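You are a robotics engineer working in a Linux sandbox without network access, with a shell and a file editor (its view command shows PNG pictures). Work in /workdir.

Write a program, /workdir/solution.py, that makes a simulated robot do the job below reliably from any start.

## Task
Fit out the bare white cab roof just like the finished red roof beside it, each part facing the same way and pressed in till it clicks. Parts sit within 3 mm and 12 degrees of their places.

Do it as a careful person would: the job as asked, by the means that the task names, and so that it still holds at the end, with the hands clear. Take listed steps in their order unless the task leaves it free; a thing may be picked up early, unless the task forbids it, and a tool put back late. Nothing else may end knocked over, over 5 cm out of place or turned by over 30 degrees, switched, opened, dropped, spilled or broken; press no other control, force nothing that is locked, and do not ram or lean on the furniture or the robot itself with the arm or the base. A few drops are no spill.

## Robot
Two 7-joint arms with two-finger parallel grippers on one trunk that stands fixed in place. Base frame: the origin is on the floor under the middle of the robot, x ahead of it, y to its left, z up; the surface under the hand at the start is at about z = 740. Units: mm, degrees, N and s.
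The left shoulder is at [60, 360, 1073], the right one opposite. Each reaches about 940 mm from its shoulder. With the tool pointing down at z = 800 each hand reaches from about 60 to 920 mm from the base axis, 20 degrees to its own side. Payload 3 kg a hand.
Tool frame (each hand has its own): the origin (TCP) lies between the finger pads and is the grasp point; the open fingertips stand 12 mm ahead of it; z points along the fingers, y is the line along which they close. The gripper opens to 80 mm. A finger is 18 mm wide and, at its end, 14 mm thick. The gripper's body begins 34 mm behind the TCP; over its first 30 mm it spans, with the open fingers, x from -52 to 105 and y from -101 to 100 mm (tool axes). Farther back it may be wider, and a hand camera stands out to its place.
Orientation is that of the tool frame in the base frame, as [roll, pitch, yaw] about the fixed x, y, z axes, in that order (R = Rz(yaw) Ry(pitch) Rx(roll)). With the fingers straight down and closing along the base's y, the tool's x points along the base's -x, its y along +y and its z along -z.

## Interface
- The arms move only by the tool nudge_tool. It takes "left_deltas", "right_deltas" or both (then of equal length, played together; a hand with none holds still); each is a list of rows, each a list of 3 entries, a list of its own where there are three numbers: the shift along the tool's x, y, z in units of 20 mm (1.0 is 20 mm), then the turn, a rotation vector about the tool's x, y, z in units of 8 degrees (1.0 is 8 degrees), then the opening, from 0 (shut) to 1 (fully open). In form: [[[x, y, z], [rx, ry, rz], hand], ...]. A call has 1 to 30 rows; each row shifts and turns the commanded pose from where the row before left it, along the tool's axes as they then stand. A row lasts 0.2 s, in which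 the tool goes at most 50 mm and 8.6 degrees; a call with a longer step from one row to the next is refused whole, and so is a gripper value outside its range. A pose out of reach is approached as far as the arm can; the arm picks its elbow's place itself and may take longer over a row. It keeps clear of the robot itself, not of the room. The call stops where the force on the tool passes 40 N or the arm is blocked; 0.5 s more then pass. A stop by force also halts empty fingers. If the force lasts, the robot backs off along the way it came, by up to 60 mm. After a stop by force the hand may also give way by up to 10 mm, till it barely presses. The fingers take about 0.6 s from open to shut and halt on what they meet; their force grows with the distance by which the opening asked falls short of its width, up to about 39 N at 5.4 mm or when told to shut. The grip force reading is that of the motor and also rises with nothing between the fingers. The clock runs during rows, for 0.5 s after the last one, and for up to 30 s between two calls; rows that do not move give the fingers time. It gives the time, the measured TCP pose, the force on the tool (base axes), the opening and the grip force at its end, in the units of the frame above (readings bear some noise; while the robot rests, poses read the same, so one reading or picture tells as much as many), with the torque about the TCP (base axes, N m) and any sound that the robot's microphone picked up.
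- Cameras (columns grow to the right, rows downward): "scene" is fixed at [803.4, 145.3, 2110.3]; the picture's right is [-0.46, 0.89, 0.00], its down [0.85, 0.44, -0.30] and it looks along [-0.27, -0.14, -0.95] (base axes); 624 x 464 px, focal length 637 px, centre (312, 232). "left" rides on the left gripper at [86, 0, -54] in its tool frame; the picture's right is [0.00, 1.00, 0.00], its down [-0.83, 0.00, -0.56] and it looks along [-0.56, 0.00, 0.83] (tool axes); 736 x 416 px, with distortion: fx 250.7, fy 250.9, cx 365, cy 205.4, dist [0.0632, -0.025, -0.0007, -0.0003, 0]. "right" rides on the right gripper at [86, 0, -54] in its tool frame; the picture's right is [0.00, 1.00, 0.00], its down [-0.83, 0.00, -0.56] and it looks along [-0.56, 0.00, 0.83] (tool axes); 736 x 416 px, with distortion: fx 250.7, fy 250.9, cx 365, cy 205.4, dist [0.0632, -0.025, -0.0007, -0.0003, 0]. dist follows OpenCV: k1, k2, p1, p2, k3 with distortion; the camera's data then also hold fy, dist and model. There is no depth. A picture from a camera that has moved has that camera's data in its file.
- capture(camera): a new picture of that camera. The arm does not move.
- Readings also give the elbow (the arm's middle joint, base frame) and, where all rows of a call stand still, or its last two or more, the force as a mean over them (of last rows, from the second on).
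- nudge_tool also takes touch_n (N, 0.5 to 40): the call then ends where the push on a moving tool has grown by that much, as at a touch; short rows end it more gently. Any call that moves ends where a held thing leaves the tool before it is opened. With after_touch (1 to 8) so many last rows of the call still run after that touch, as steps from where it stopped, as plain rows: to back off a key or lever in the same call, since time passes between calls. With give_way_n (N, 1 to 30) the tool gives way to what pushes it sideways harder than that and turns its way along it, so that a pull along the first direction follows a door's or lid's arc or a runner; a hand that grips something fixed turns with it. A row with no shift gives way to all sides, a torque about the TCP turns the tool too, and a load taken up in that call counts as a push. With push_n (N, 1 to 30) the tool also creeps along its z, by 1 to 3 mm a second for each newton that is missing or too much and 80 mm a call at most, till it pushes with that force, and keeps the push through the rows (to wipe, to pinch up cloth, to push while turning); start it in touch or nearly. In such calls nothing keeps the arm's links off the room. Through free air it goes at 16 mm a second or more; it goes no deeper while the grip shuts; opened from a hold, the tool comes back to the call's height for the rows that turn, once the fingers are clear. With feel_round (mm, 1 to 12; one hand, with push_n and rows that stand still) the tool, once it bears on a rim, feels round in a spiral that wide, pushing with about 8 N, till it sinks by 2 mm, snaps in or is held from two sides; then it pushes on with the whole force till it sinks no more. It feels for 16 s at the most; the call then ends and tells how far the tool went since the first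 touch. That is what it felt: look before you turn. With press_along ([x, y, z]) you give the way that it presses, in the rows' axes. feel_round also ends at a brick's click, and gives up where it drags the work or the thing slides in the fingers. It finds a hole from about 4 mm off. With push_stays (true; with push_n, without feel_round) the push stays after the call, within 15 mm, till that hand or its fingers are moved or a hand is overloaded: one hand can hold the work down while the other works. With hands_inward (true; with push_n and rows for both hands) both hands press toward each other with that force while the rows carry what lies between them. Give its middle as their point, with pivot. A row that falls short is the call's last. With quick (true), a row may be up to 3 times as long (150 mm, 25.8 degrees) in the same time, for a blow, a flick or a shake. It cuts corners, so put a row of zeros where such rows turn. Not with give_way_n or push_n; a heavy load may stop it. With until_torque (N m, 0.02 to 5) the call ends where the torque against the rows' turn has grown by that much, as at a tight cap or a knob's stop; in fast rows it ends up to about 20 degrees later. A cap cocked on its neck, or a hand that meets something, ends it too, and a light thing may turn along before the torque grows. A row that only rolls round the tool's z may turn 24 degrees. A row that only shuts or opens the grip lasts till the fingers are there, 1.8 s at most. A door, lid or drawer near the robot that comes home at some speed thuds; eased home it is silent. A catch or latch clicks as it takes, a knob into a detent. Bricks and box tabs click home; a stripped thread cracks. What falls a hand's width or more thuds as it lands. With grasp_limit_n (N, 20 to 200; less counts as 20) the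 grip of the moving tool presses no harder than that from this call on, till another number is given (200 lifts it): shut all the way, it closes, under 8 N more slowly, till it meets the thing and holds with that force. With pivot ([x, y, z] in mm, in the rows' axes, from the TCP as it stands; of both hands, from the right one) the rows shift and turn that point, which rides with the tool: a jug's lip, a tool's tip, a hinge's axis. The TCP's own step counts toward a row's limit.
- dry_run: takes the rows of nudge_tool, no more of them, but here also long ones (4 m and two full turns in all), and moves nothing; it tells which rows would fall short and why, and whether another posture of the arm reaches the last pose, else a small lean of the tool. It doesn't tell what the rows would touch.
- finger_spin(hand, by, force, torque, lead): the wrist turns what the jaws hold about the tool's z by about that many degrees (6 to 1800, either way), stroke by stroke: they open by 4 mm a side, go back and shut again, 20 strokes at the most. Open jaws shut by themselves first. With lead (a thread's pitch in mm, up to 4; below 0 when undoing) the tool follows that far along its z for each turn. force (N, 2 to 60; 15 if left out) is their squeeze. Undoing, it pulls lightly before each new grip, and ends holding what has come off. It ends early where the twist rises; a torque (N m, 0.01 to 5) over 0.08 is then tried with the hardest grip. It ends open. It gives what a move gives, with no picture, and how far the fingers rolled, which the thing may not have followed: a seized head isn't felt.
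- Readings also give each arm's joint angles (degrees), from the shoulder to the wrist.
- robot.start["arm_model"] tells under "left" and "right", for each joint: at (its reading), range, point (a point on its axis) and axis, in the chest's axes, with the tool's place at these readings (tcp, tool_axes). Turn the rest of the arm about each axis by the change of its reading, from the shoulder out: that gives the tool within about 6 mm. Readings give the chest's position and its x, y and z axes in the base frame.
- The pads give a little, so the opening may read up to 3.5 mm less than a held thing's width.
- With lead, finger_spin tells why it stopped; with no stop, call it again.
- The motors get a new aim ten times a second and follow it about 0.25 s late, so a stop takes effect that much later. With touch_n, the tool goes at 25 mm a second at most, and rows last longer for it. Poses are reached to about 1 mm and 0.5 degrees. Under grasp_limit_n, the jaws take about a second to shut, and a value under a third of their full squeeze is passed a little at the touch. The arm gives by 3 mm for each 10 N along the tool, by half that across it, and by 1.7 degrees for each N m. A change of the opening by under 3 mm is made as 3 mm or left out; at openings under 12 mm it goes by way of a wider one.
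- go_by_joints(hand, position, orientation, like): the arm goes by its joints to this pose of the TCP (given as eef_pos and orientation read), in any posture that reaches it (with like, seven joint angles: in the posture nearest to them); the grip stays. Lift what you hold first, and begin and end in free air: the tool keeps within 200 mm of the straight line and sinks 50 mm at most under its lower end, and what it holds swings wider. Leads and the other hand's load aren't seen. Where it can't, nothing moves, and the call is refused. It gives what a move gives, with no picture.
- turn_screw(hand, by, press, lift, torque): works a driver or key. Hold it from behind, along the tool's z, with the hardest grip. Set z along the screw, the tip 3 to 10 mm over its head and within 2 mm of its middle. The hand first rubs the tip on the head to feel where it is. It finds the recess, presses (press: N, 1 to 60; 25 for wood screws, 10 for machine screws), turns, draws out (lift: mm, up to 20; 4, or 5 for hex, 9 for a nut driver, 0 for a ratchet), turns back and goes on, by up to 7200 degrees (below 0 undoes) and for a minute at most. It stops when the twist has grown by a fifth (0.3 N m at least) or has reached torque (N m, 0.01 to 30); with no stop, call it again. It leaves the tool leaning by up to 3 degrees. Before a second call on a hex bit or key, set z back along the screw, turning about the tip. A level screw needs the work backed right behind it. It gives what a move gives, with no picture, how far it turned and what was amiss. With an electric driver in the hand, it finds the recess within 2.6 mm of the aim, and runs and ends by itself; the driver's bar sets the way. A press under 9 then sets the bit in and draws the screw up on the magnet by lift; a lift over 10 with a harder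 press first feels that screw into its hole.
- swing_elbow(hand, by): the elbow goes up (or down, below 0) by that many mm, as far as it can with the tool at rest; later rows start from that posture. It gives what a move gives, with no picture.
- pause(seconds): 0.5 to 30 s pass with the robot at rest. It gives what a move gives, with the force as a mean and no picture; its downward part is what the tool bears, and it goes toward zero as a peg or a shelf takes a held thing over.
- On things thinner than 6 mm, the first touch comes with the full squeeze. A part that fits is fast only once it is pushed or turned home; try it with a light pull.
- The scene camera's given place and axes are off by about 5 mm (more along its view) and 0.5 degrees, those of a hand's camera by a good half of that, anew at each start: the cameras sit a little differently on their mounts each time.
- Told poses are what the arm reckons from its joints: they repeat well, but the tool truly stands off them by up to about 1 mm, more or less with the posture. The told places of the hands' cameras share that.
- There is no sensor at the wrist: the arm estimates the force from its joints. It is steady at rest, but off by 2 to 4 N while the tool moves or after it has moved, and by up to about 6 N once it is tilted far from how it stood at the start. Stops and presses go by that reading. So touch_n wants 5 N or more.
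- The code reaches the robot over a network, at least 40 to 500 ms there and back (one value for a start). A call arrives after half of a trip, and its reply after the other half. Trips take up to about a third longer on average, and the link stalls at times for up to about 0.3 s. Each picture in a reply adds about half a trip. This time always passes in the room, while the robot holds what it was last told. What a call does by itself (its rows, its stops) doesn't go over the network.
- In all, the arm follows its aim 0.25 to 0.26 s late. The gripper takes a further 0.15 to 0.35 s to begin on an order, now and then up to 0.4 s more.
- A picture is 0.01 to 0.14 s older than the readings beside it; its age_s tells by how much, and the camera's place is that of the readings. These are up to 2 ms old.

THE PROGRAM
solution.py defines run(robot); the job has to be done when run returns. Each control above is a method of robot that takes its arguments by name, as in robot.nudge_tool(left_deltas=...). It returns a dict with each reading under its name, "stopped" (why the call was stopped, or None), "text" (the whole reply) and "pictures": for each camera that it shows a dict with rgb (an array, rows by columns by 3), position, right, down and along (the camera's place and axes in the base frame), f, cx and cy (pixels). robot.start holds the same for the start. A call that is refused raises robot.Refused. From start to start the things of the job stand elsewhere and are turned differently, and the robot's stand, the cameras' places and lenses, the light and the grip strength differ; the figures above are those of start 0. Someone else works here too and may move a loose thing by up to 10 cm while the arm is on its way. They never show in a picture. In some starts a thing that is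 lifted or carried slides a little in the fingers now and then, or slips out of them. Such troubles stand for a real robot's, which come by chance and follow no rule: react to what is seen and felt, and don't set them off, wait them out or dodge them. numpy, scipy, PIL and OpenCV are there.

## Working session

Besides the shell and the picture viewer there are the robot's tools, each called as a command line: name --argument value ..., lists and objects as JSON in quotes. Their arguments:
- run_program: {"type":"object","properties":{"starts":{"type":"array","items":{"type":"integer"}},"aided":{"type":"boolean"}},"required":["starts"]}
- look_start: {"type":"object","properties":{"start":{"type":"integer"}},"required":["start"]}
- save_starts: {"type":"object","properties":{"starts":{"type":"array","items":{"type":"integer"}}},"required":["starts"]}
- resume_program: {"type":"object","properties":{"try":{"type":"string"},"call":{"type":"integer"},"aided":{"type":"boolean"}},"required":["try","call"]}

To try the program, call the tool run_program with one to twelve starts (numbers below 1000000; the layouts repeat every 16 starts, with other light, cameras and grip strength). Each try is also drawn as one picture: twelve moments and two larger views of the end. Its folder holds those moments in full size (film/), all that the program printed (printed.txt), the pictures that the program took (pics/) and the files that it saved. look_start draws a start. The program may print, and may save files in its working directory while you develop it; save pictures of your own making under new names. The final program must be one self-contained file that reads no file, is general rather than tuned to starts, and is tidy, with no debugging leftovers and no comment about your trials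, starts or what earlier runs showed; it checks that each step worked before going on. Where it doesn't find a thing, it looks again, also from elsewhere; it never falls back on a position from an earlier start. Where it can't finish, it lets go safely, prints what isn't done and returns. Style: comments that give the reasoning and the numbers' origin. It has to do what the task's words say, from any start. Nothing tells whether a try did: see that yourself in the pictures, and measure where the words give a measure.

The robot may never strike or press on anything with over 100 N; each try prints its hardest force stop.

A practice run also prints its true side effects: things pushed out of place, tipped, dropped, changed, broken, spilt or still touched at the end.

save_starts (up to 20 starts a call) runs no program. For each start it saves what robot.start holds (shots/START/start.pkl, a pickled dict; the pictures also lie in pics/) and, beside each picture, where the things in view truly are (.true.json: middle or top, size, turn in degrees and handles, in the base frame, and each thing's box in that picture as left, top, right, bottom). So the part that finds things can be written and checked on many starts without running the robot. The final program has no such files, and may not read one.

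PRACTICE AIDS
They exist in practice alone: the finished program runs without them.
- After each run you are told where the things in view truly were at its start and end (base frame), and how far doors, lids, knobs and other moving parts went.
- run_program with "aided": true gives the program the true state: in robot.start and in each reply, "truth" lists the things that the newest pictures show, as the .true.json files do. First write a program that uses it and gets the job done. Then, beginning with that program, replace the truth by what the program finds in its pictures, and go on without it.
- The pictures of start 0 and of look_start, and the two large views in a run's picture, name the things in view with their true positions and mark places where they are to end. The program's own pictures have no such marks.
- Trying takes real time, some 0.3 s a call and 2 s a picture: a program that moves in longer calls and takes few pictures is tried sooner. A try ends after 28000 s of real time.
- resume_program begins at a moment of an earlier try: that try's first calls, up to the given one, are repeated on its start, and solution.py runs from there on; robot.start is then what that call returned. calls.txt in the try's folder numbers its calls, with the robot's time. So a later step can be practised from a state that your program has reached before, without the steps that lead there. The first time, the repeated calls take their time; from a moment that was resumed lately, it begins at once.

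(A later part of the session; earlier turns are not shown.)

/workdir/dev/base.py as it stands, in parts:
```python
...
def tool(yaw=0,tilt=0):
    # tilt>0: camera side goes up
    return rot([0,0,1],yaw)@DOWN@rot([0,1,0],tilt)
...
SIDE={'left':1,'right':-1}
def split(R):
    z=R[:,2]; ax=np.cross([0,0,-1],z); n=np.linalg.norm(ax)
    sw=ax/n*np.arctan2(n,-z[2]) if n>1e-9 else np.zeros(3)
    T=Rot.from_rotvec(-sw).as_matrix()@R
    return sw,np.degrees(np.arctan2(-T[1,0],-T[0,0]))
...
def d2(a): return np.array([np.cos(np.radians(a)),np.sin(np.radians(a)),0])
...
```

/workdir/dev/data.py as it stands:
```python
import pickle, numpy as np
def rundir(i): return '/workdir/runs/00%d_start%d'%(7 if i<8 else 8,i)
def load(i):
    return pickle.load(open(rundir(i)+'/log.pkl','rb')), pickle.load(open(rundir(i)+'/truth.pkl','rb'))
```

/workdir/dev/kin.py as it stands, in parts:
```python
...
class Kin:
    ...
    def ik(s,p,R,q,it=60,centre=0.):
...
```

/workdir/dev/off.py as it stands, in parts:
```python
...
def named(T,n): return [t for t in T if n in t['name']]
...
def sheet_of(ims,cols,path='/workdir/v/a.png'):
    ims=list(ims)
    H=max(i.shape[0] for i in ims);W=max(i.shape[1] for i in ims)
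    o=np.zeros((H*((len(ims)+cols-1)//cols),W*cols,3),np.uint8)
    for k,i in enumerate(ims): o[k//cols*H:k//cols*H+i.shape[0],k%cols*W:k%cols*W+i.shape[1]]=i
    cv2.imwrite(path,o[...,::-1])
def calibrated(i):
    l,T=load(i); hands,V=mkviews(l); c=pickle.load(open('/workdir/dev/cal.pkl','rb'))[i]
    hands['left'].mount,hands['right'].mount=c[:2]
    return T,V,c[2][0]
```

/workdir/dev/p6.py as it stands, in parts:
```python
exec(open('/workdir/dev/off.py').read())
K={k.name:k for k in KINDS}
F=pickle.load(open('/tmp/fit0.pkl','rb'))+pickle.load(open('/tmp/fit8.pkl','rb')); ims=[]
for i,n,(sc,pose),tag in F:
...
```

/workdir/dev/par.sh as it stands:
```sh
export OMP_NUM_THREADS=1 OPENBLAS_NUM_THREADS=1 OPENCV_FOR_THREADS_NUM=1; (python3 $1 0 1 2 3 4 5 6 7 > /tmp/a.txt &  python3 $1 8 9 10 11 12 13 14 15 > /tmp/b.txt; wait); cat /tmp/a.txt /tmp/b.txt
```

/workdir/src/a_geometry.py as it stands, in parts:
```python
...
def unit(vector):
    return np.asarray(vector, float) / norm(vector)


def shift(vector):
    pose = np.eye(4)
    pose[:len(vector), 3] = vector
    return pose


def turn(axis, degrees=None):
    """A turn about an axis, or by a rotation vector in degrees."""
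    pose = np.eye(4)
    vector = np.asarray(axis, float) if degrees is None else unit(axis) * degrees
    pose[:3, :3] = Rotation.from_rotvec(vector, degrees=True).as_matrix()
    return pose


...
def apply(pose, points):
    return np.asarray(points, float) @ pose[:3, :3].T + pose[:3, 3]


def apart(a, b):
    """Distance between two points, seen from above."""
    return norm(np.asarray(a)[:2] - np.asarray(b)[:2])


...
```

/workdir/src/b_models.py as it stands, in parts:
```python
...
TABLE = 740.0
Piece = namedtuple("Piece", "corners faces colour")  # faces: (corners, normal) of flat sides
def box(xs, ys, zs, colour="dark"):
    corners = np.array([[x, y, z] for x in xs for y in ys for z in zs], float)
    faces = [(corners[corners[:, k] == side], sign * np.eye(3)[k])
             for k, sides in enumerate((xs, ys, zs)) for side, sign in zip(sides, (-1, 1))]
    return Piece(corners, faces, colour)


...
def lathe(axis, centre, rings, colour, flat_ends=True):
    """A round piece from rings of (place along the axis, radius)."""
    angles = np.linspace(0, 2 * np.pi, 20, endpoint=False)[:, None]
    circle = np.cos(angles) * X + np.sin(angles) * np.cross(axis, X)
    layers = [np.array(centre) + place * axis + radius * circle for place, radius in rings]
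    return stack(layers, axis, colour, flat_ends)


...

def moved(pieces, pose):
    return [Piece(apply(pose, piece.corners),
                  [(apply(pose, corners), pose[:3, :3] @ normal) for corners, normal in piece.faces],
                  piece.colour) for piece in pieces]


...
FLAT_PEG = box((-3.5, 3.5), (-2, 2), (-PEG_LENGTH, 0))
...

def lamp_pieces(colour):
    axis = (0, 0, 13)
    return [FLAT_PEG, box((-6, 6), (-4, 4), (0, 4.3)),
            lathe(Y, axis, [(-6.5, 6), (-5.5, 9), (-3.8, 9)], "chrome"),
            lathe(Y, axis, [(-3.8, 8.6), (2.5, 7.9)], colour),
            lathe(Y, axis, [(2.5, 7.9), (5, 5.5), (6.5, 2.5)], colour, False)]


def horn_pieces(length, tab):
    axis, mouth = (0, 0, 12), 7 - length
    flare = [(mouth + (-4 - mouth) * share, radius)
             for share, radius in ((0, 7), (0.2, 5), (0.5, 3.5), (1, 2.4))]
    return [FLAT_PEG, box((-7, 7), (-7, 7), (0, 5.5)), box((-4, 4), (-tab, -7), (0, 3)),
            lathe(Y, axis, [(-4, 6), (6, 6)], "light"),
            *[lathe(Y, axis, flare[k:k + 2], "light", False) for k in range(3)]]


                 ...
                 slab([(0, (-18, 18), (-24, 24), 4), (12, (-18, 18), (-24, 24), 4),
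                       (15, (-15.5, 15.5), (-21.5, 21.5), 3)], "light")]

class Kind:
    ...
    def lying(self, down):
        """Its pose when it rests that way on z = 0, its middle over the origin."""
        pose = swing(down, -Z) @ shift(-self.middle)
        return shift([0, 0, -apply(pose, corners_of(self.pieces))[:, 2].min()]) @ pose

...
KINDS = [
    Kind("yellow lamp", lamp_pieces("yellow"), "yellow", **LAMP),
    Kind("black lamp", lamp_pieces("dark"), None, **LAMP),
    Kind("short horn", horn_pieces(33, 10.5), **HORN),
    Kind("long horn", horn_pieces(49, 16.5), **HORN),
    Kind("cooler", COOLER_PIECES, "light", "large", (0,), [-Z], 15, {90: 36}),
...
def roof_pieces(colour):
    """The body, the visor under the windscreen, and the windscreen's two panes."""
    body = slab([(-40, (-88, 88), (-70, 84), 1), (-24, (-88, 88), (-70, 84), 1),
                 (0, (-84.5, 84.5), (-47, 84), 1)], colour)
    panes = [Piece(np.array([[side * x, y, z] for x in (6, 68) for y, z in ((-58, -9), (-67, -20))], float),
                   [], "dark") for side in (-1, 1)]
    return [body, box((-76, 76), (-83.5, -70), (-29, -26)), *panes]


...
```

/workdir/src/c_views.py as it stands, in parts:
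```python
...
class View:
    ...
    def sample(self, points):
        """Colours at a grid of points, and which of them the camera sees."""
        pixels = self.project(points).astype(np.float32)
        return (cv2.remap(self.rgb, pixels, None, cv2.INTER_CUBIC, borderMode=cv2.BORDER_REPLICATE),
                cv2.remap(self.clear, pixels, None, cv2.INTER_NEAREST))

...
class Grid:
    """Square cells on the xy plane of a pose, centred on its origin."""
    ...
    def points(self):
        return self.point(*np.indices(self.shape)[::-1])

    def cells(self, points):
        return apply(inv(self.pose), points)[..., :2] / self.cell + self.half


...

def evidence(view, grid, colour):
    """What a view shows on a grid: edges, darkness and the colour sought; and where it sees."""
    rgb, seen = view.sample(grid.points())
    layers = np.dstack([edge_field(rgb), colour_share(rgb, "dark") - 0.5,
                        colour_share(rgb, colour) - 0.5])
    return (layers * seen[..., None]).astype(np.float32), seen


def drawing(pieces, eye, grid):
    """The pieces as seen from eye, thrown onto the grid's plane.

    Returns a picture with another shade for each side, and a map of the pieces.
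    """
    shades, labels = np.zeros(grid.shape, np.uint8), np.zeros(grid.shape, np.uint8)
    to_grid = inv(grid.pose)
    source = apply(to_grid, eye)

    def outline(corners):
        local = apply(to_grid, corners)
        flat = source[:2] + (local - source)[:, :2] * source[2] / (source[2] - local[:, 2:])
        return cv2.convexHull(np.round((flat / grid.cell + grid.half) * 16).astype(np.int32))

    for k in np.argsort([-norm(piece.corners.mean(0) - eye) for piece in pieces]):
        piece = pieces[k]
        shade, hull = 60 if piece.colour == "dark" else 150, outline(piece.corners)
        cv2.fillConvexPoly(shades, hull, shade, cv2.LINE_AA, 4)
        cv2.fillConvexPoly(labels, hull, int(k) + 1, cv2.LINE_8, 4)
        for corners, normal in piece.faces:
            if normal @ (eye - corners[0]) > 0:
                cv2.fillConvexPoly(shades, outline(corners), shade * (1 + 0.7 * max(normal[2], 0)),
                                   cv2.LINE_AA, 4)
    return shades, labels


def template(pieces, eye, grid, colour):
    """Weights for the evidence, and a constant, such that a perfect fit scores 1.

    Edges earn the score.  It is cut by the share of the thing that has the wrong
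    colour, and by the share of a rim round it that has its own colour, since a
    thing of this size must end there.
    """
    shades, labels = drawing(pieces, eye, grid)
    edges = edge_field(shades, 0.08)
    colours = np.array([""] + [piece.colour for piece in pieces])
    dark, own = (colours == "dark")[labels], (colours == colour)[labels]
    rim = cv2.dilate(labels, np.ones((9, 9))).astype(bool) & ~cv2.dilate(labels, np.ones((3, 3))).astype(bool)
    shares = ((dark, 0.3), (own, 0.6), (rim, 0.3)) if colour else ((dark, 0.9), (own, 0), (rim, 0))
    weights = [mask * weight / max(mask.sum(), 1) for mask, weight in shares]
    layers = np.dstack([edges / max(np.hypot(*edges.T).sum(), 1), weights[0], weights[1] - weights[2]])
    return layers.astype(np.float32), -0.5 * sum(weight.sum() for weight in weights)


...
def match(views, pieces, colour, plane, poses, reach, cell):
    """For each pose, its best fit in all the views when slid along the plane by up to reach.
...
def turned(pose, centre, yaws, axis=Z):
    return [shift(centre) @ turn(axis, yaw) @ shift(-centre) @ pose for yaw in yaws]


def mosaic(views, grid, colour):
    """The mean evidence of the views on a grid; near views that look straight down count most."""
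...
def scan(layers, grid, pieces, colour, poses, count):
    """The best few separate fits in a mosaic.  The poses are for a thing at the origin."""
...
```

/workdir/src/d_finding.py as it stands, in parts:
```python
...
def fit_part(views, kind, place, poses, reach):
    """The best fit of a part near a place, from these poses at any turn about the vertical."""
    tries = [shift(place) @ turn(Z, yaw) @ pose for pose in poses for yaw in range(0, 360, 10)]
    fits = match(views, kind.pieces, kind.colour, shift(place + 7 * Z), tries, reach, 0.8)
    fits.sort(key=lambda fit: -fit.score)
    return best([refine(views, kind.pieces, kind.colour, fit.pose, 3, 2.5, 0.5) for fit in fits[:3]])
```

View /workdir/v/a.png

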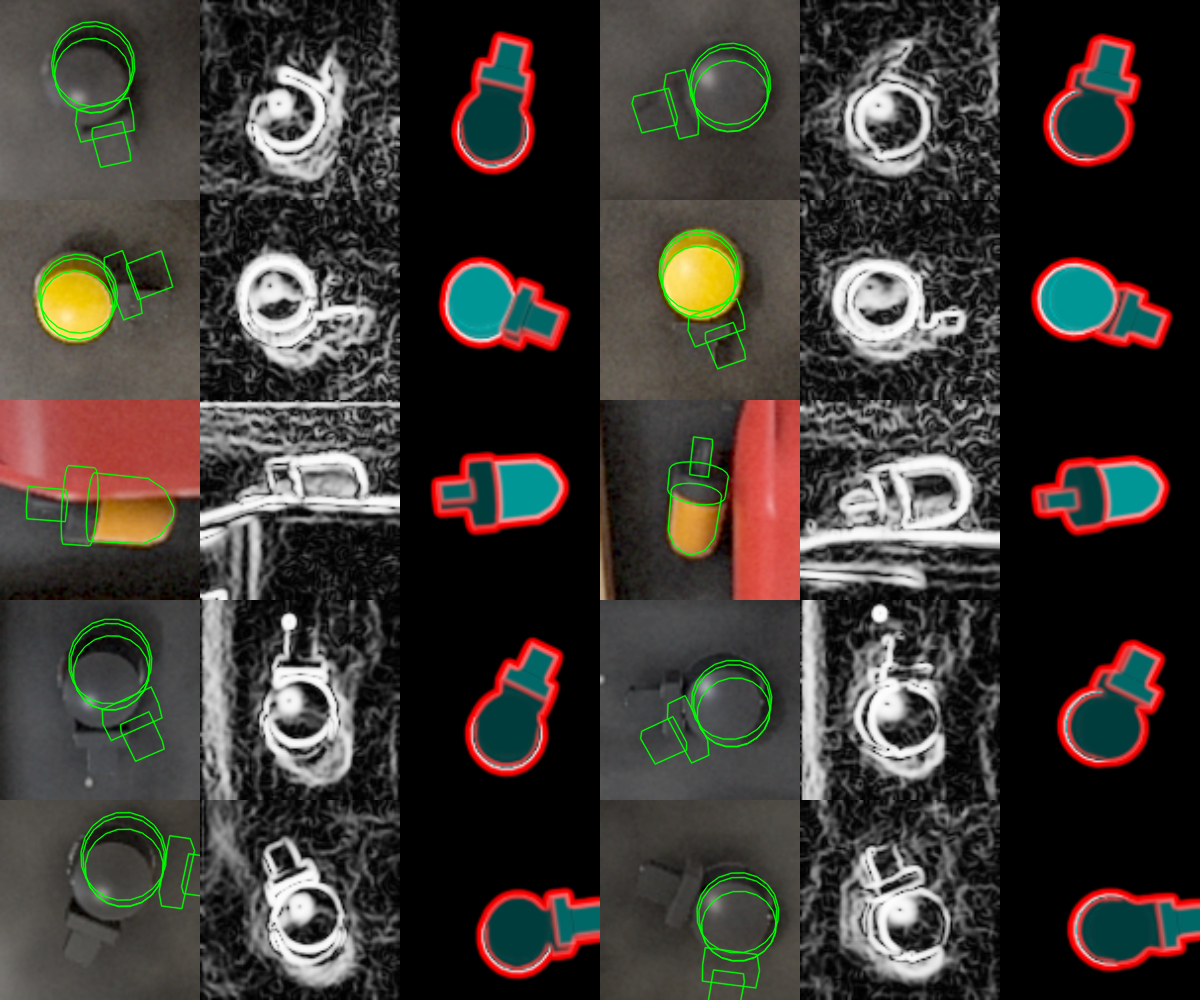

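```bash
cd /workdir && python3 - <<'EOF'
s=open('src/b_models.py').read()
old=s[s.index('def lamp_pieces'):s.index('def horn_pieces')]
new='''def lamp_pieces(colour):
    axis = (0, 0, 13)
    housing = lathe(Y, axis, [(-3.8, 8.6), (3, 8)], colour)
    back = lathe(Y, axis, [(3, 8), (5, 5.5), (6.5, 2.5)], colour)
    return [FLAT_PEG, box((-6, 6), (-4, 4), (0, 4.3)),
            lathe(Y, axis, [(-6.5, 6), (-5.5, 9), (-3.8, 9)], "chrome"),
            housing._replace(corners=np.vstack([housing.corners, back.corners]))]


'''
s=s.replace(old,new); open('src/b_models.py','w').write(s)
EOF
cat > dev/p7.py <<'EOF'
exec(open('/workdir/dev/off.py').read())
K={k.name:k for k in KINDS}
F=pickle.load(open('/tmp/fit0.pkl','rb'))+pickle.load(open('/tmp/fit8.pkl','rb')); D=[];last=None
for i,n,(sc,pose),tag in F:
    if not('lamp' in n or 'horn' in n) or (i,n) in((12,'short horn'),(11,'long horn')): continue
    if i!=last: T,V,roof=calibrated(i); last=i
    x,y=map(int,tag.split()[-2:]); t=min(T,key=lambda t:apart(t['centre'],(x,y))); k=K[n]
    if 'lamp' in n: L=k.lying(-Y); pose=shift([x,y,TABLE])@turn(Z,t['yaw'])@L
    D.append((i,k,pose,[v for v in V if v.tag==tag]))
def make(sig,hp,win,fl,lo):
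    def edge_field(rgb, floor=None):
        image = np.log(rgb.astype(np.float32) + 20)
        image = cv2.GaussianBlur(image, (0, 0), sig)-(cv2.GaussianBlur(image, (0, 0), hp) if hp and not floor else 0)
        gx, gy = (cv2.Sobel(image, cv2.CV_32F, *order, scale=1 / 8) for order in ((1, 0), (0, 1)))
        xx, yy, xy = (np.atleast_3d(a * b).mean(-1) for a, b in ((gx, gx), (gy, gy), (gx, gy)))
        floor = floor or np.clip(fl * np.sqrt(np.percentile(xx + yy, 35)), lo, 0.04)
        return np.dstack([xx - yy, 2 * xy]) / (cv2.dilate(xx + yy,np.ones((win,win))) + floor ** 2)[..., None]
    return edge_field
def evaluate(cell):
    M={}
    for i,k,pose,vs in D:
        c=apply(pose,k.middle); c[2]=747
        if 'lamp' in k.name:
            yaws=np.arange(-180,180,12); f=match(vs,k.pieces,k.colour,shift(c),turned(pose,c,yaws),12,cell)
            s=np.array([a.score for a in f]); g=s[np.abs(yaws)<=12].max(); b=s[np.abs(yaws)>24].max()
        else:
            f=match(vs,k.pieces,k.colour,shift(c),[pose,pose@shift([0,0,12])@turn(Y,180)@shift([0,0,-12])],5,cell); g,b=f[0].score,f[1].score
        M.setdefault(k.name.split()[0] if 'lamp' in k.name else 'horn',[]).append((g,g-b))
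    return ' '.join('%s g%.2f m %s'%(n,np.median([a[0] for a in m]),np.percentile([a[1] for a in m],[0,10,50]).round(3).tolist()) for n,m in M.items())
for a in sys.argv[1:]:
    p=eval(a); edge_field=make(*p[:5]); t0=time.time(); print(p,evaluate(p[5]),'%.0fs'%(time.time()-t0),flush=True)
EOF
export OMP_NUM_THREADS=1 OPENBLAS_NUM_THREADS=1 OPENCV_FOR_THREADS_NUM=1
(python3 dev/p7.py 1,0,1,2.5,.012,.8 1,0,3,2.5,.012,.8 1,0,5,2.5,.012,.6 .7,0,3,2.5,.012,.6 .7,2.5,3,2.5,.008,.6 > /tmp/a.txt & python3 dev/p7.py .7,2.5,5,2.5,.008,.6 .7,2.5,5,1.5,.004,.6 1,3,5,2,.004,.5 .5,2,3,2,.005,.7 .7,2,3,4,.005,.6 > /tmp/b.txt; wait); cat /tmp/a.txt /tmp/b.txt
```

```text
(1, 0, 1, 2.5, 0.012, 0.8) horn g0.39 m [0.041, 0.068, 0.114] black g0.31 m [-0.012, 0.025, 0.068] yellow g0.50 m [-0.047, 0.032, 0.084] 17s
(1, 0, 3, 2.5, 0.012, 0.8) horn g0.19 m [-0.008, 0.018, 0.082] black g0.24 m [-0.043, 0.005, 0.045] yellow g0.32 m [-0.05, 0.017, 0.045] 14s
(1, 0, 5, 2.5, 0.012, 0.6) horn g0.19 m [-0.013, 0.016, 0.083] black g0.23 m [0.016, 0.024, 0.054] yellow g0.32 m [-0.032, 0.008, 0.06] 18s
(0.7, 0, 3, 2.5, 0.012, 0.6) horn g0.20 m [0.0, 0.034, 0.094] black g0.24 m [0.024, 0.033, 0.061] yellow g0.32 m [-0.006, 0.017, 0.066] 22s
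(0.7, 2.5, 3, 2.5, 0.008, 0.6) horn g0.17 m [0.049, 0.062, 0.084] black g0.22 m [0.013, 0.029, 0.052] yellow g0.27 m [0.011, 0.02, 0.051] 18s
(0.7, 2.5, 5, 2.5, 0.008, 0.6) horn g0.11 m [0.03, 0.038, 0.071] black g0.18 m [0.01, 0.025, 0.038] yellow g0.23 m [-0.003, 0.008, 0.037] 18s
(0.7, 2.5, 5, 1.5, 0.004, 0.6) horn g0.11 m [0.03, 0.037, 0.074] black g0.19 m [0.009, 0.023, 0.037] yellow g0.24 m [-0.003, 0.009, 0.04] 20s
(1, 3, 5, 2, 0.004, 0.5) horn g0.14 m [0.038, 0.048, 0.079] black g0.20 m [0.016, 0.025, 0.048] yellow g0.25 m [-0.005, 0.009, 0.05] 23s
(0.5, 2, 3, 2, 0.005, 0.7) horn g0.15 m [0.048, 0.057, 0.076] black g0.22 m [0.01, 0.03, 0.052] yellow g0.25 m [-0.007, 0.017, 0.045] 16s
(0.7, 2, 3, 4, 0.005, 0.6) horn g0.15 m [0.038, 0.053, 0.079] black g0.21 m [0.016, 0.023, 0.05] yellow g0.25 m [0.007, 0.021, 0.046] 18s
```

```bash
cd /workdir && sed -i 's/cv2.dilate(xx + yy,np.ones((win,win)))/cv2.dilate(xx + yy,np.ones((win,win) if floor!=.08 else (TW,TW)))/; s/p=eval(a); edge_field/p=eval(a); TW=p[6]; edge_field/' dev/p7.py
export OMP_NUM_THREADS=1 OPENBLAS_NUM_THREADS=1 OPENCV_FOR_THREADS_NUM=1
(python3 dev/p7.py .7,0,1,2.5,.012,.6,3 .7,2.5,1,2.5,.008,.6,3 .7,2.5,1,4,.008,.6,3 .7,2.5,1,1.5,.004,.6,3 .7,2.5,1,2.5,.008,.6,1 .7,4,1,2.5,.008,.5,3 > /tmp/a.txt & python3 dev/p7.py .5,2,1,2.5,.008,.6,3 .5,0,1,2.5,.008,.6,3 .5,0,1,4,.008,.6,3 .7,0,1,4,.008,.5,3 .7,1.5,1,2.5,.004,.6,3  .7,2.5,1,2.5,.008,.8,3 > /tmp/b.txt; wait); cat /tmp/a.txt /tmp/b.txt
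```

```text
(0.7, 0, 1, 2.5, 0.012, 0.6, 3) horn g0.43 m [0.055, 0.085, 0.148] black g0.40 m [0.03, 0.056, 0.108] yellow g0.55 m [-0.005, 0.027, 0.107] 17s
(0.7, 2.5, 1, 2.5, 0.008, 0.6, 3) horn g0.36 m [0.085, 0.095, 0.12] black g0.38 m [0.032, 0.046, 0.098] yellow g0.49 m [0.016, 0.045, 0.074] 18s
(0.7, 2.5, 1, 4, 0.008, 0.6, 3) horn g0.33 m [0.077, 0.085, 0.106] black g0.34 m [0.03, 0.04, 0.084] yellow g0.46 m [0.018, 0.037, 0.066] 18s
(0.7, 2.5, 1, 1.5, 0.004, 0.6, 3) horn g0.39 m [0.098, 0.101, 0.13] black g0.42 m [0.038, 0.049, 0.108] yellow g0.52 m [0.012, 0.048, 0.078] 18s
(0.7, 2.5, 1, 2.5, 0.008, 0.6, 1) horn g0.34 m [0.065, 0.085, 0.11] black g0.34 m [0.034, 0.039, 0.094] yellow g0.46 m [0.021, 0.042, 0.079] 19s
(0.7, 4, 1, 2.5, 0.008, 0.5, 3) horn g0.37 m [0.086, 0.098, 0.13] black g0.40 m [0.036, 0.062, 0.11] yellow g0.50 m [0.025, 0.059, 0.083] 24s
(0.5, 2, 1, 2.5, 0.008, 0.6, 3) horn g0.33 m [0.077, 0.093, 0.123] black g0.36 m [0.031, 0.045, 0.094] yellow g0.47 m [0.014, 0.043, 0.067] 18s
(0.5, 0, 1, 2.5, 0.008, 0.6, 3) horn g0.41 m [0.055, 0.079, 0.15] black g0.39 m [0.04, 0.057, 0.108] yellow g0.54 m [0.011, 0.028, 0.105] 17s
(0.5, 0, 1, 4, 0.008, 0.6, 3) horn g0.40 m [0.056, 0.077, 0.146] black g0.39 m [0.039, 0.057, 0.109] yellow g0.54 m [0.011, 0.029, 0.103] 19s
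(0.7, 0, 1, 4, 0.008, 0.5, 3) horn g0.42 m [0.057, 0.088, 0.149] black g0.39 m [0.035, 0.064, 0.116] yellow g0.54 m [0.009, 0.037, 0.107] 22s
(0.7, 1.5, 1, 2.5, 0.004, 0.6, 3) horn g0.32 m [0.069, 0.094, 0.121] black g0.35 m [0.024, 0.037, 0.09] yellow g0.46 m [0.015, 0.043, 0.068] 20s
(0.7, 2.5, 1, 2.5, 0.008, 0.8, 3) horn g0.36 m [0.066, 0.081, 0.106] black g0.36 m [0.03, 0.042, 0.088] yellow g0.49 m [0.005, 0.013, 0.067] 15s
```

```bash
cd /workdir && python3 - <<'EOF'
s=open('src/c_views.py').read()
old=s[s.index('def edge_field'):s.index('def evidence')]
new='''def edge_directions(image):
    """Gradients as doubled-angle vectors, which ignore the darker side, and their lengths."""
    gx, gy = (cv2.Sobel(image, cv2.CV_32F, *order, scale=1 / 8) for order in ((1, 0), (0, 1)))
    xx, yy, xy = (np.atleast_3d(a * b).mean(-1) for a, b in ((gx, gx), (gy, gy), (gx, gy)))
    return np.dstack([xx - yy, 2 * xy]), xx + yy


def seen_edges(rgb):
    """Edge directions in a picture, of length near 1 on any edge that stands out of the grain.

    The logarithm lets the faint outline of a black part on the dark table count like
    any other.  Taking the wide blur away removes soft shadows.
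    """
    image = np.log(rgb.astype(np.float32) + 20)
    directions, power = edge_directions(cv2.GaussianBlur(image, (0, 0), 0.7) - cv2.GaussianBlur(image, (0, 0), 4))
    grain = np.clip(2 * np.sqrt(np.percentile(power, 35)), 0.006, 0.04)
    return directions / (power + grain ** 2)[..., None]


def drawn_edges(shades):
    """Edge directions in a drawing, thin and of equal weight, their lengths summing to 1."""
    directions, power = edge_directions(cv2.GaussianBlur(np.log(shades + np.float32(20)), (0, 0), 0.7))
    scale = cv2.dilate(power, np.ones((3, 3))) + 0.08 ** 2
    return directions / (scale * max((power / scale).sum(), 1))[..., None]


'''
s=s.replace(old,new).replace("edge_field(rgb), colour","seen_edges(rgb), colour").replace("    edges = edge_field(shades, 0.08)\n","").replace("edges / max(np.hypot(*edges.T).sum(), 1)","drawn_edges(shades)")
open('src/c_views.py','w').write(s)
s=open('src/d_finding.py').read()
s=s.replace("tries, reach, 0.8)","tries, reach, 0.6)")
open('src/d_finding.py','w').write(s)
EOF
cat > dev/p8.py <<'EOF'
exec(open('/workdir/dev/off.py').read())
for i in map(int,sys.argv[1:]):
    T,V,roof=calibrated(i); S=[v for v in V if v.tag in('survey',)]; t0=time.time(); s=''
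    grid=Grid(shift([roof[0,3],roof[1,3],TABLE+8]),(290,430),1.0); M={}
    for k in KINDS[:6]:
        if k.colour not in M: M[k.colour]=mosaic(S,grid,k.colour)
        poses=[shift(TABLE*Z)@turn(Z,y)@k.lying(d) for d in k.rests for y in range(0,360,15)]
        fits=scan(M[k.colour],grid,k.pieces,k.colour,poses,8)
        nm={'ye':'lamp','bl':'lamp','sh':'short','lo':'long','co':'cooler','be':'beacon'}[k.name[:2]]
        s+=' | '+k.name[:2]+' '+' '.join('%.0f%s'%(100*f.score,'*' if min(apart(t['centre'],apply(f.pose,k.middle)) for t in named(T,nm))<14 else '') for f in fits[:5 if k.name[:2]=='bl' else 3])
    print(i,s,'%.0fs'%(time.time()-t0))
    if i in(0,9): cv2.imwrite('/workdir/v/m%d.png'%i,np.dstack([np.hypot(M['light'][...,0],M['light'][...,1])*255]*2+[255*(M['light'][...,3]+.5)]).transpose(1,0,2))
EOF
bash dev/par.sh dev/p8.py
```

```text
0  | ye 53* 52* -10 | bl 32 32 31* 31 30* | sh 35* 11 11 | lo 29* 21 19 | co 59 29* 28 | be 33* 21 -2 25s
1  | ye 51* 50* -6 | bl 39 35* 34* 32 31 | sh 30 14 13 | lo 40* 26 25 | co 60 50* 28 | be 51* 45* -7 25s
2  | ye 43* 24* -12 | bl 37* 35 35 33 31 | sh 23* 15 10 | lo 39* 22 21 | co 44* 35 31 | be 44* 34* -11 27s
3  | ye 53* 49* -6 | bl 37 33* 33* 32 32 | sh 26* 11 10 | lo 28* 23 21 | co 57 49* 37 | be 44* 38* 2 26s
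4  | ye 52* 46* -1 | bl 33* 33 30* 30 30 | sh 35* 11 11 | lo 28* 21 21 | co 38 35* 33 | be 43* 39* -9 27s
5  | ye 55* 49* -8 | bl 34* 33 31 31 30 | sh 37* 15 14 | lo 40* 24 24 | co 64* 60 31 | be 41* 14* -14 27s
6  | ye 51* 47* -10 | bl 38* 34 33 33* 32 | sh 19* 9 7 | lo 30* 19 18 | co 44* 32 31 | be 44* 17* -6 33s
7  | ye 54* 30* -15 | bl 36* 36 33 32 32 | sh 24* 11 10 | lo 30* 22 19 | co 50* 39 29 | be 39* 31* -3 30s
8  | ye 44* 44* -4 | bl 32 32* 31 31 31 | sh 16* 14 10 | lo 23 21* 19 | co 39* 30 29 | be 46* 18 16* 25s
9  | ye 44* 15* -9 | bl 36* 34 34 32 31 | sh 32* 13 12 | lo 38* 25 24 | co 44* 38 33 | be 35* 33* -20 24s
10  | ye 53* 53* -10 | bl 33 32 32* 31* 31 | sh 45* 12 9 | lo 31* 20 19 | co 64* 34 28 | be 35* 28* -6 25s
11  | ye 48* 42* 1 | bl 43* 35* 34 33 32 | sh 43* 12 9 | lo 36* 21 20 | co 51* 34 26 | be 38* 37* -15 26s
12  | ye 55* 48* -7 | bl 42* 36* 35 35 33 | sh 14 10 10 | lo 39* 25 22 | co 65 36 36 | be 33* 23* 17 25s
13  | ye 48* 46* -10 | bl 40* 38* 32 31 31 | sh 31* 13 10 | lo 31* 25 21 | co 63 44* 29 | be 48* 44* -6 28s
14  | ye 52* 48* -10 | bl 42* 41* 38 35 34 | sh 26 19 19 | lo 50* 26 25 | co 62 58* 33 | be 41* 39* -7 27s
15  | ye 55* 44* -13 | bl 35 34 34 34* 34 | sh 27* 10 8 | lo 37* 16 14 | co 47* 31 31 | be 32* 28* 3 29s[ WARN:0@25.270] global loadsave.cpp:1063 imwrite_ Unsupported depth image for selected encoder is fallbacked to CV_8U.
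[ WARN:0@49.179] global loadsave.cpp:1063 imwrite_ Unsupported depth image for selected encoder is fallbacked to CV_8U.
```

View /workdir/v/m0.png

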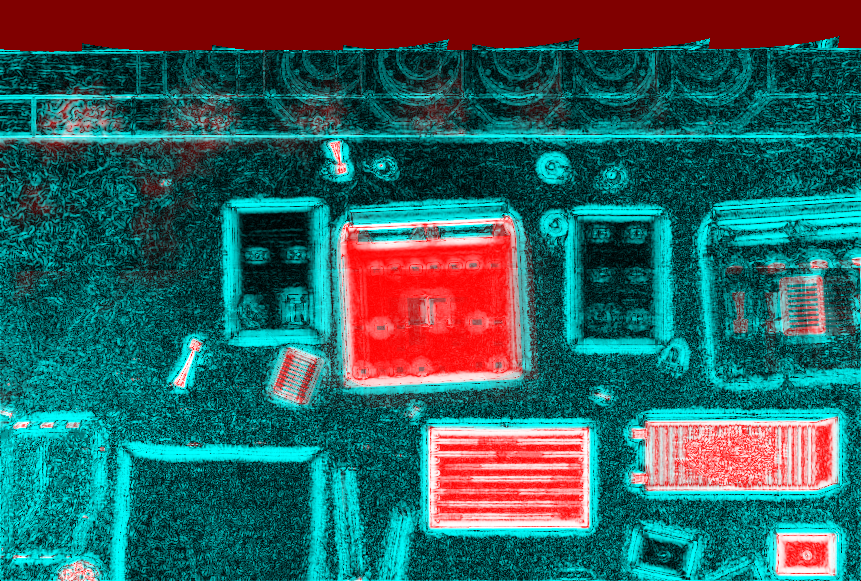

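```bash
cd /workdir && cat > dev/p9.py <<'EOF'
exec(open('/workdir/dev/off.py').read())
K={k.name:k for k in KINDS}
F=pickle.load(open('/tmp/fit0.pkl','rb'))+pickle.load(open('/tmp/fit8.pkl','rb')); A=[]
for i,n,(sc,pose),tag in F:
    if n!='cooler' or i>9: continue
    T,V,roof=calibrated(i)
    for v in V:
        if v.tag==tag: A.append(v.sample(Grid(pose@shift([0,0,15]),30,.1).points())[0])
im=np.mean(A,0).astype(np.uint8); 
p=im[:,250:350].mean((1,2)); from scipy.signal import find_peaks
print((find_peaks(-p,prominence=20)[0]-300)/10)
for v in range(0,601,50): cv2.line(im,(v,0),(v,600),(0,255,0)) if v%100==0 else None
sheet_of([im,A[3]],2)
EOF
python3 dev/p9.py
```

```text
[-16.2 -12.1  -8.1  -4.1   0.    4.    8.1  12.1  16.1]
```

View /workdir/v/a.png

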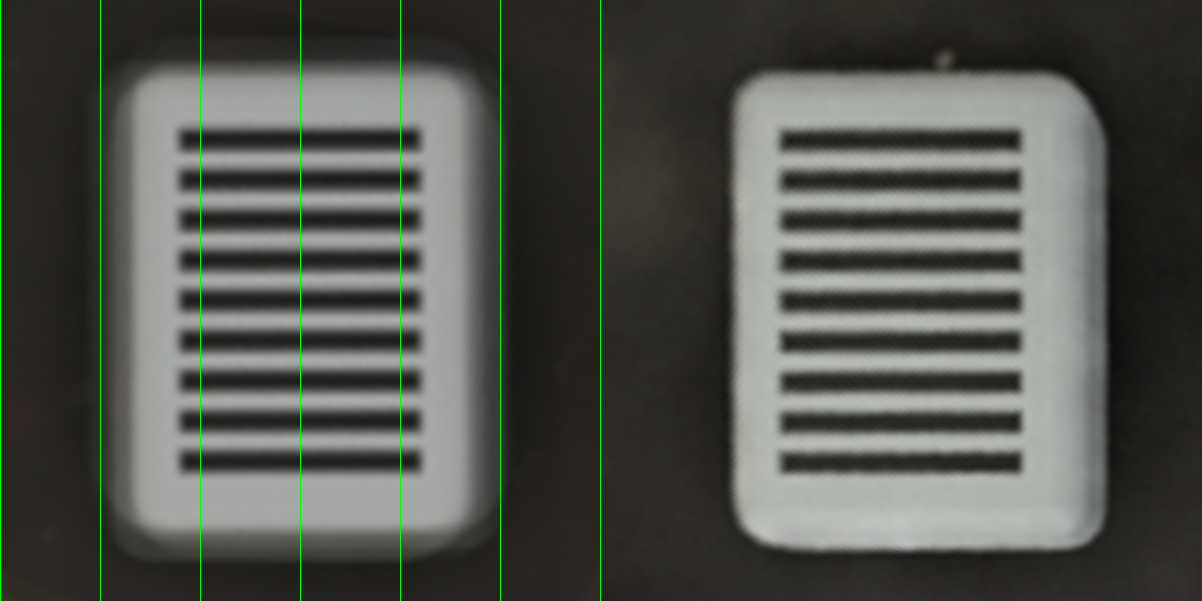

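```bash
cd /workdir && python3 - <<'EOF'
s=open('src/b_models.py').read()
s=s.replace('''def moved(pieces, pose):''','''def mark(corners, normal):
    """A flat dark patch on the side of a thing."""
    corners = np.array(corners, float)
    return Piece(corners, [(corners, unit(normal))], "dark")


def moved(pieces, pose):''')
s=s.replace('''                       (15, (-15.5, 15.5), (-21.5, 21.5), 3)], "light")]''','''                       (15, (-16.5, 16.5), (-22.5, 22.5), 3)], "light"),
                 *[mark([(x, 4.03 * slot + y, 15) for x in (-12, 12) for y in (-1.1, 1.1)], Z)
                   for slot in range(-4, 5)]]''')
s=s.replace('''    panes = [Piece(np.array([[side * x, y, z] for x in (6, 68) for y, z in ((-58, -9), (-67, -20))], float),
                   [], "dark") for side in (-1, 1)]''','''    panes = [mark([(side * x, y, z) for x in (6, 68) for y, z in ((-58, -9), (-67, -20))], Z - Y)
             for side in (-1, 1)]''')
open('src/b_models.py','w').write(s)
s=open('src/c_views.py').read()
old=s[s.index("    for k in np.argsort([-norm"):s.index("    return shades, labels")]
new='''    # Far pieces are painted first and marks, which have but one face, last.
    for k, piece in sorted(enumerate(pieces), key=lambda item: (
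            len(item[1].faces) == 1, -norm(item[1].corners.mean(0) - eye))):
        facing = [face for face in piece.faces if face[1] @ (eye - face[0][0]) > 0]
        if len(piece.faces) == 1 and not facing:
            continue
        shade, hull = 60 if piece.colour == "dark" else 150, outline(piece.corners)
        cv2.fillConvexPoly(shades, hull, shade, cv2.LINE_AA, 4)
        cv2.fillConvexPoly(labels, hull, k + 1, cv2.LINE_8, 4)
        for corners, normal in facing:
            cv2.fillConvexPoly(shades, outline(corners), shade * (1 + 0.7 * max(normal[2], 0)), cv2.LINE_AA, 4)
'''
s=s.replace(old,new)
old=s[s.index('def edge_directions'):s.index('def evidence')]
new='''def gradients(image):
    image = cv2.GaussianBlur(np.log(image + np.float32(20)), (0, 0), 0.7)
    return [cv2.Sobel(image, cv2.CV_32F, *order, scale=1 / 8) for order in ((1, 0), (0, 1))]


def doubled(gx, gy):
    """Gradients with their angles doubled, which ignores the darker side, and their squares."""
    xx, yy, xy = (np.atleast_3d(a * b).mean(-1) for a, b in ((gx, gx), (gy, gy), (gx, gy)))
    return np.dstack([xx - yy, 2 * xy]), xx + yy


def seen_edges(rgb, seen):
    """Edge directions in a picture, of length near 1 on any edge that stands out of the grain.

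    In the logarithm the faint outline of a black part on the dark table counts like any
    other.  Soft shadows are wide, gentle slopes, and are taken away as such.
    """
    directions, power = doubled(*[g - cv2.GaussianBlur(np.clip(g, -CL, CL), (0, 0), HP)
                                  for g in gradients(rgb)])
    grain = GR * np.sqrt(np.median(power[seen > 0])) if seen.any() else 1
    return directions / (power + np.clip(grain, LO, 0.04) ** 2)[..., None]
CL,HP,GR,LO=.04,4,2,.008

def drawn_edges(shades):
    """Edge directions in a drawing, thin and of equal weight, their lengths summing to 1."""
    directions, power = doubled(*gradients(shades))
    scale = cv2.dilate(power, np.ones((3, 3))) + 0.08 ** 2
    return directions / (scale * max((power / scale).sum(), 1))[..., None]


'''
s=s.replace(old,new).replace("seen_edges(rgb), colour","seen_edges(rgb, seen), colour")
open('src/c_views.py','w').write(s)
EOF
sed -i 's/p=eval(a); TW=p\[6\]; edge_field=make(\*p\[:5\]);/p=eval(a); CL,HP,GR,LO=p[:4];/; s/evaluate(p\[5\])/evaluate(p[4])/' dev/p7.py
export OMP_NUM_THREADS=1 OPENBLAS_NUM_THREADS=1 OPENCV_FOR_THREADS_NUM=1
(python3 dev/p7.py .04,4,2,.008,.6 .04,2.5,2,.008,.6 .08,3,2,.008,.6  .04,3,3,.008,.6 > /tmp/a.txt & python3 dev/p7.py .02,3,2,.008,.6 .04,3,1.5,.006,.6 .04,3,2,.008,.5 0,3,2,.008,.6 > /tmp/b.txt; wait); cat /tmp/a.txt /tmp/b.txt
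```

```text
(0.04, 4, 2, 0.008, 0.6) horn g0.43 m [0.069, 0.101, 0.152] black g0.42 m [0.041, 0.063, 0.118] yellow g0.56 m [0.028, 0.05, 0.108] 25s
(0.04, 2.5, 2, 0.008, 0.6) horn g0.43 m [0.081, 0.114, 0.151] black g0.42 m [0.038, 0.063, 0.117] yellow g0.56 m [0.026, 0.056, 0.105] 24s
(0.08, 3, 2, 0.008, 0.6) horn g0.40 m [0.074, 0.099, 0.143] black g0.40 m [0.035, 0.06, 0.108] yellow g0.55 m [0.025, 0.058, 0.093] 20s
(0.04, 3, 3, 0.008, 0.6) horn g0.42 m [0.069, 0.098, 0.139] black g0.39 m [0.038, 0.055, 0.105] yellow g0.54 m [0.025, 0.053, 0.102] 20s
(0.02, 3, 2, 0.008, 0.6) horn g0.44 m [0.074, 0.11, 0.159] black g0.43 m [0.038, 0.065, 0.121] yellow g0.57 m [0.018, 0.042, 0.111] 25s
(0.04, 3, 1.5, 0.006, 0.6) horn g0.44 m [0.079, 0.111, 0.16] black g0.44 m [0.043, 0.066, 0.122] yellow g0.57 m [0.024, 0.054, 0.11] 25s
(0.04, 3, 2, 0.008, 0.5) horn g0.42 m [0.081, 0.116, 0.162] black g0.43 m [0.033, 0.071, 0.117] yellow g0.57 m [0.032, 0.068, 0.109] 28s
(0, 3, 2, 0.008, 0.6) horn g0.43 m [0.055, 0.085, 0.147] black g0.40 m [0.03, 0.056, 0.108] yellow g0.55 m [-0.006, 0.027, 0.105] 18s
```

```bash
cd /workdir && python3 - <<'EOF'
s=open('src/c_views.py').read()
s=s.replace("np.clip(g, -CL, CL), (0, 0), HP)","np.clip(g, -0.04, 0.04), (0, 0), 3)").replace("GR * np.sqrt","2 * np.sqrt").replace("grain, LO, 0.04","grain, 0.008, 0.04").replace("CL,HP,GR,LO=.04,4,2,.008\n","\n")
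open('src/c_views.py','w').write(s)
EOF
bash dev/par.sh dev/p8.py 2>/dev/null
cat > dev/p10.py <<'EOF'
exec(open('/workdir/dev/base.py').read());exec(open('/workdir/dev/kin.py').read())
st=pickle.load(open('shots/0/start.pkl','rb'))
for h in('right',):
    k=Kin(st,h); s=SIDE[h]; print(k.lim.T)
    for z in(753,800,900,950):
        o=[]
        for a in(-10,10,30,50,70):
            q=k.q0
            for d in range(560,900,10):
                q,e=k.ik(np.array([60,360*s,z])+d*d2(-s*a),tool(-s*a-45*s),q)
                if e>3e-3: break
            o.append(d-10)
        print(z,o)
EOF
python3 dev/p10.py
```

```text
0  | ye 57* 55* -11 | bl 30 29 29* 28 28 | sh 39* 10 10 | lo 21* 17 16 | co -8* -16 -17 | be 37* -1 -2 30s
1  | ye 54* 49* -7 | bl 32 30 29* 28 27* | sh 35 14 12 | lo 44* 19 18 | co 17* -20 -22 | be 52* 44* -9 31s
2  | ye 44* 25* -10 | bl 34* 33 30 30 30 | sh 26* 15 10 | lo 41* 17 16 | co 9* -15 -18 | be 44* 35* -12 27s
3  | ye 54* 49* -7 | bl 32 31 29* 28 28 | sh 29* 12 11 | lo 22* 20 15 | co 21* -19 -20 | be 45* 38* 2 29s
4  | ye 55* 46* 1 | bl 33 30 30 28 28* | sh 43* 13 11 | lo 24* 19 18 | co 3* -20 -21 | be 47* 38* 20 35s
5  | ye 55* 50* -8 | bl 31 27 27 27* 27 | sh 41* 14 12 | lo 43* 17 16 | co 38* -14 -18 | be 39* 16* -18 33s
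6  | ye 48* 46* -9 | bl 33 33 32* 29 29 | sh 22* 10 9 | lo 24* 17 15 | co 21* -22 -23 | be 44* 22* -9 33s
7  | ye 57* 32* -11 | bl 34 34 33* 32 32 | sh 26* 11 10 | lo 25* 16 16 | co 29* -18 -19 | be 39* 32* -3 28s
8  | ye 44* 41* -8 | bl 32 32 31* 30 29 | sh 20* 12 11 | lo 18 18 18* | co 3* -17 -22 | be 48* 20* 18 29s
9  | ye 46* 18* -11 | bl 31 31* 30 29 29 | sh 34* 10 10 | lo 36* 17 17 | co 6* -15 -21 | be 37* 36* -17 32s
10  | ye 55* 53* -7 | bl 32 31 30 27 27* | sh 49* 10 9 | lo 25* 16 15 | co 32* -17 -19 | be 34* 26* 14* 29s
11  | ye 50* 45* 0 | bl 37* 33* 30 29 29 | sh 48* 12 8 | lo 37* 16 16 | co 13* -19 -19 | be 40* 37* -14 29s
12  | ye 57* 48* -7 | bl 33* 33* 32 31 31 | sh 12 10 9 | lo 36* 19 17 | co 5* -14 -17 | be 35* 24* 18 27s
13  | ye 49* 47* -6 | bl 37* 34 34* 31 30 | sh 32* 13 12 | lo 28* 20 18 | co 12* -12 -14 | be 49* 44* -9 26s
14  | ye 54* 53* 50* | bl 42* 39* 37 36 34 | sh 29 20 13 | lo 56* 22 19 | co 27* -7 -8 | be 45* 38* -9 34s
15  | ye 57* 46* -12 | bl 36 33 32 32 30* | sh 30* 10 9 | lo 36* 16 11 | co 15* -20 -22 | be 32* 27* 13 29s
[[-164.  -99. -164.    6. -164.  -33. -209.]
 [ 164.   99.  164.  174.  164.  179.  119.]]
753 [790, 790, 790, 790, 790]
800 [800, 800, 800, 800, 800]
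900 [800, 800, 800, 800, 800]
950 [800, 800, 800, 800, 800]
```

```bash
cd /workdir && cat > dev/p11.py <<'EOF'
exec(open('/workdir/dev/off.py').read())
ims=[]
for i in (0,4,8,15):
    T,V,roof=calibrated(i); S=[v for v in V if v.tag in('survey',)]
    grid=Grid(shift([roof[0,3],roof[1,3],TABLE+9.5]),(290,430),1.0); k=KINDS[1]
    M=mosaic(S,grid,None)
    poses=[shift(TABLE*Z)@turn(Z,y)@k.lying(d) for d in k.rests for y in range(0,360,15)]
    fits=scan(M,grid,k.pieces,k.colour,poses,10)
    im=np.dstack([np.hypot(M[...,0],M[...,1])*255]*2+[255*(.5-M[...,2])]).astype(np.uint8).transpose(1,0,2).copy()
    for f in fits:
        c=grid.cells(apply(f.pose,[0,0,13]))[::-1].astype(int); cv2.circle(im,c,14,(255,0,0),1); cv2.putText(im,'%.0f'%(100*f.score),c+[14,0],0,.5,(255,0,0))
    ims.append(im)
sheet_of(ims,2)
EOF
python3 dev/p11.py
```

```text
(no output)
```

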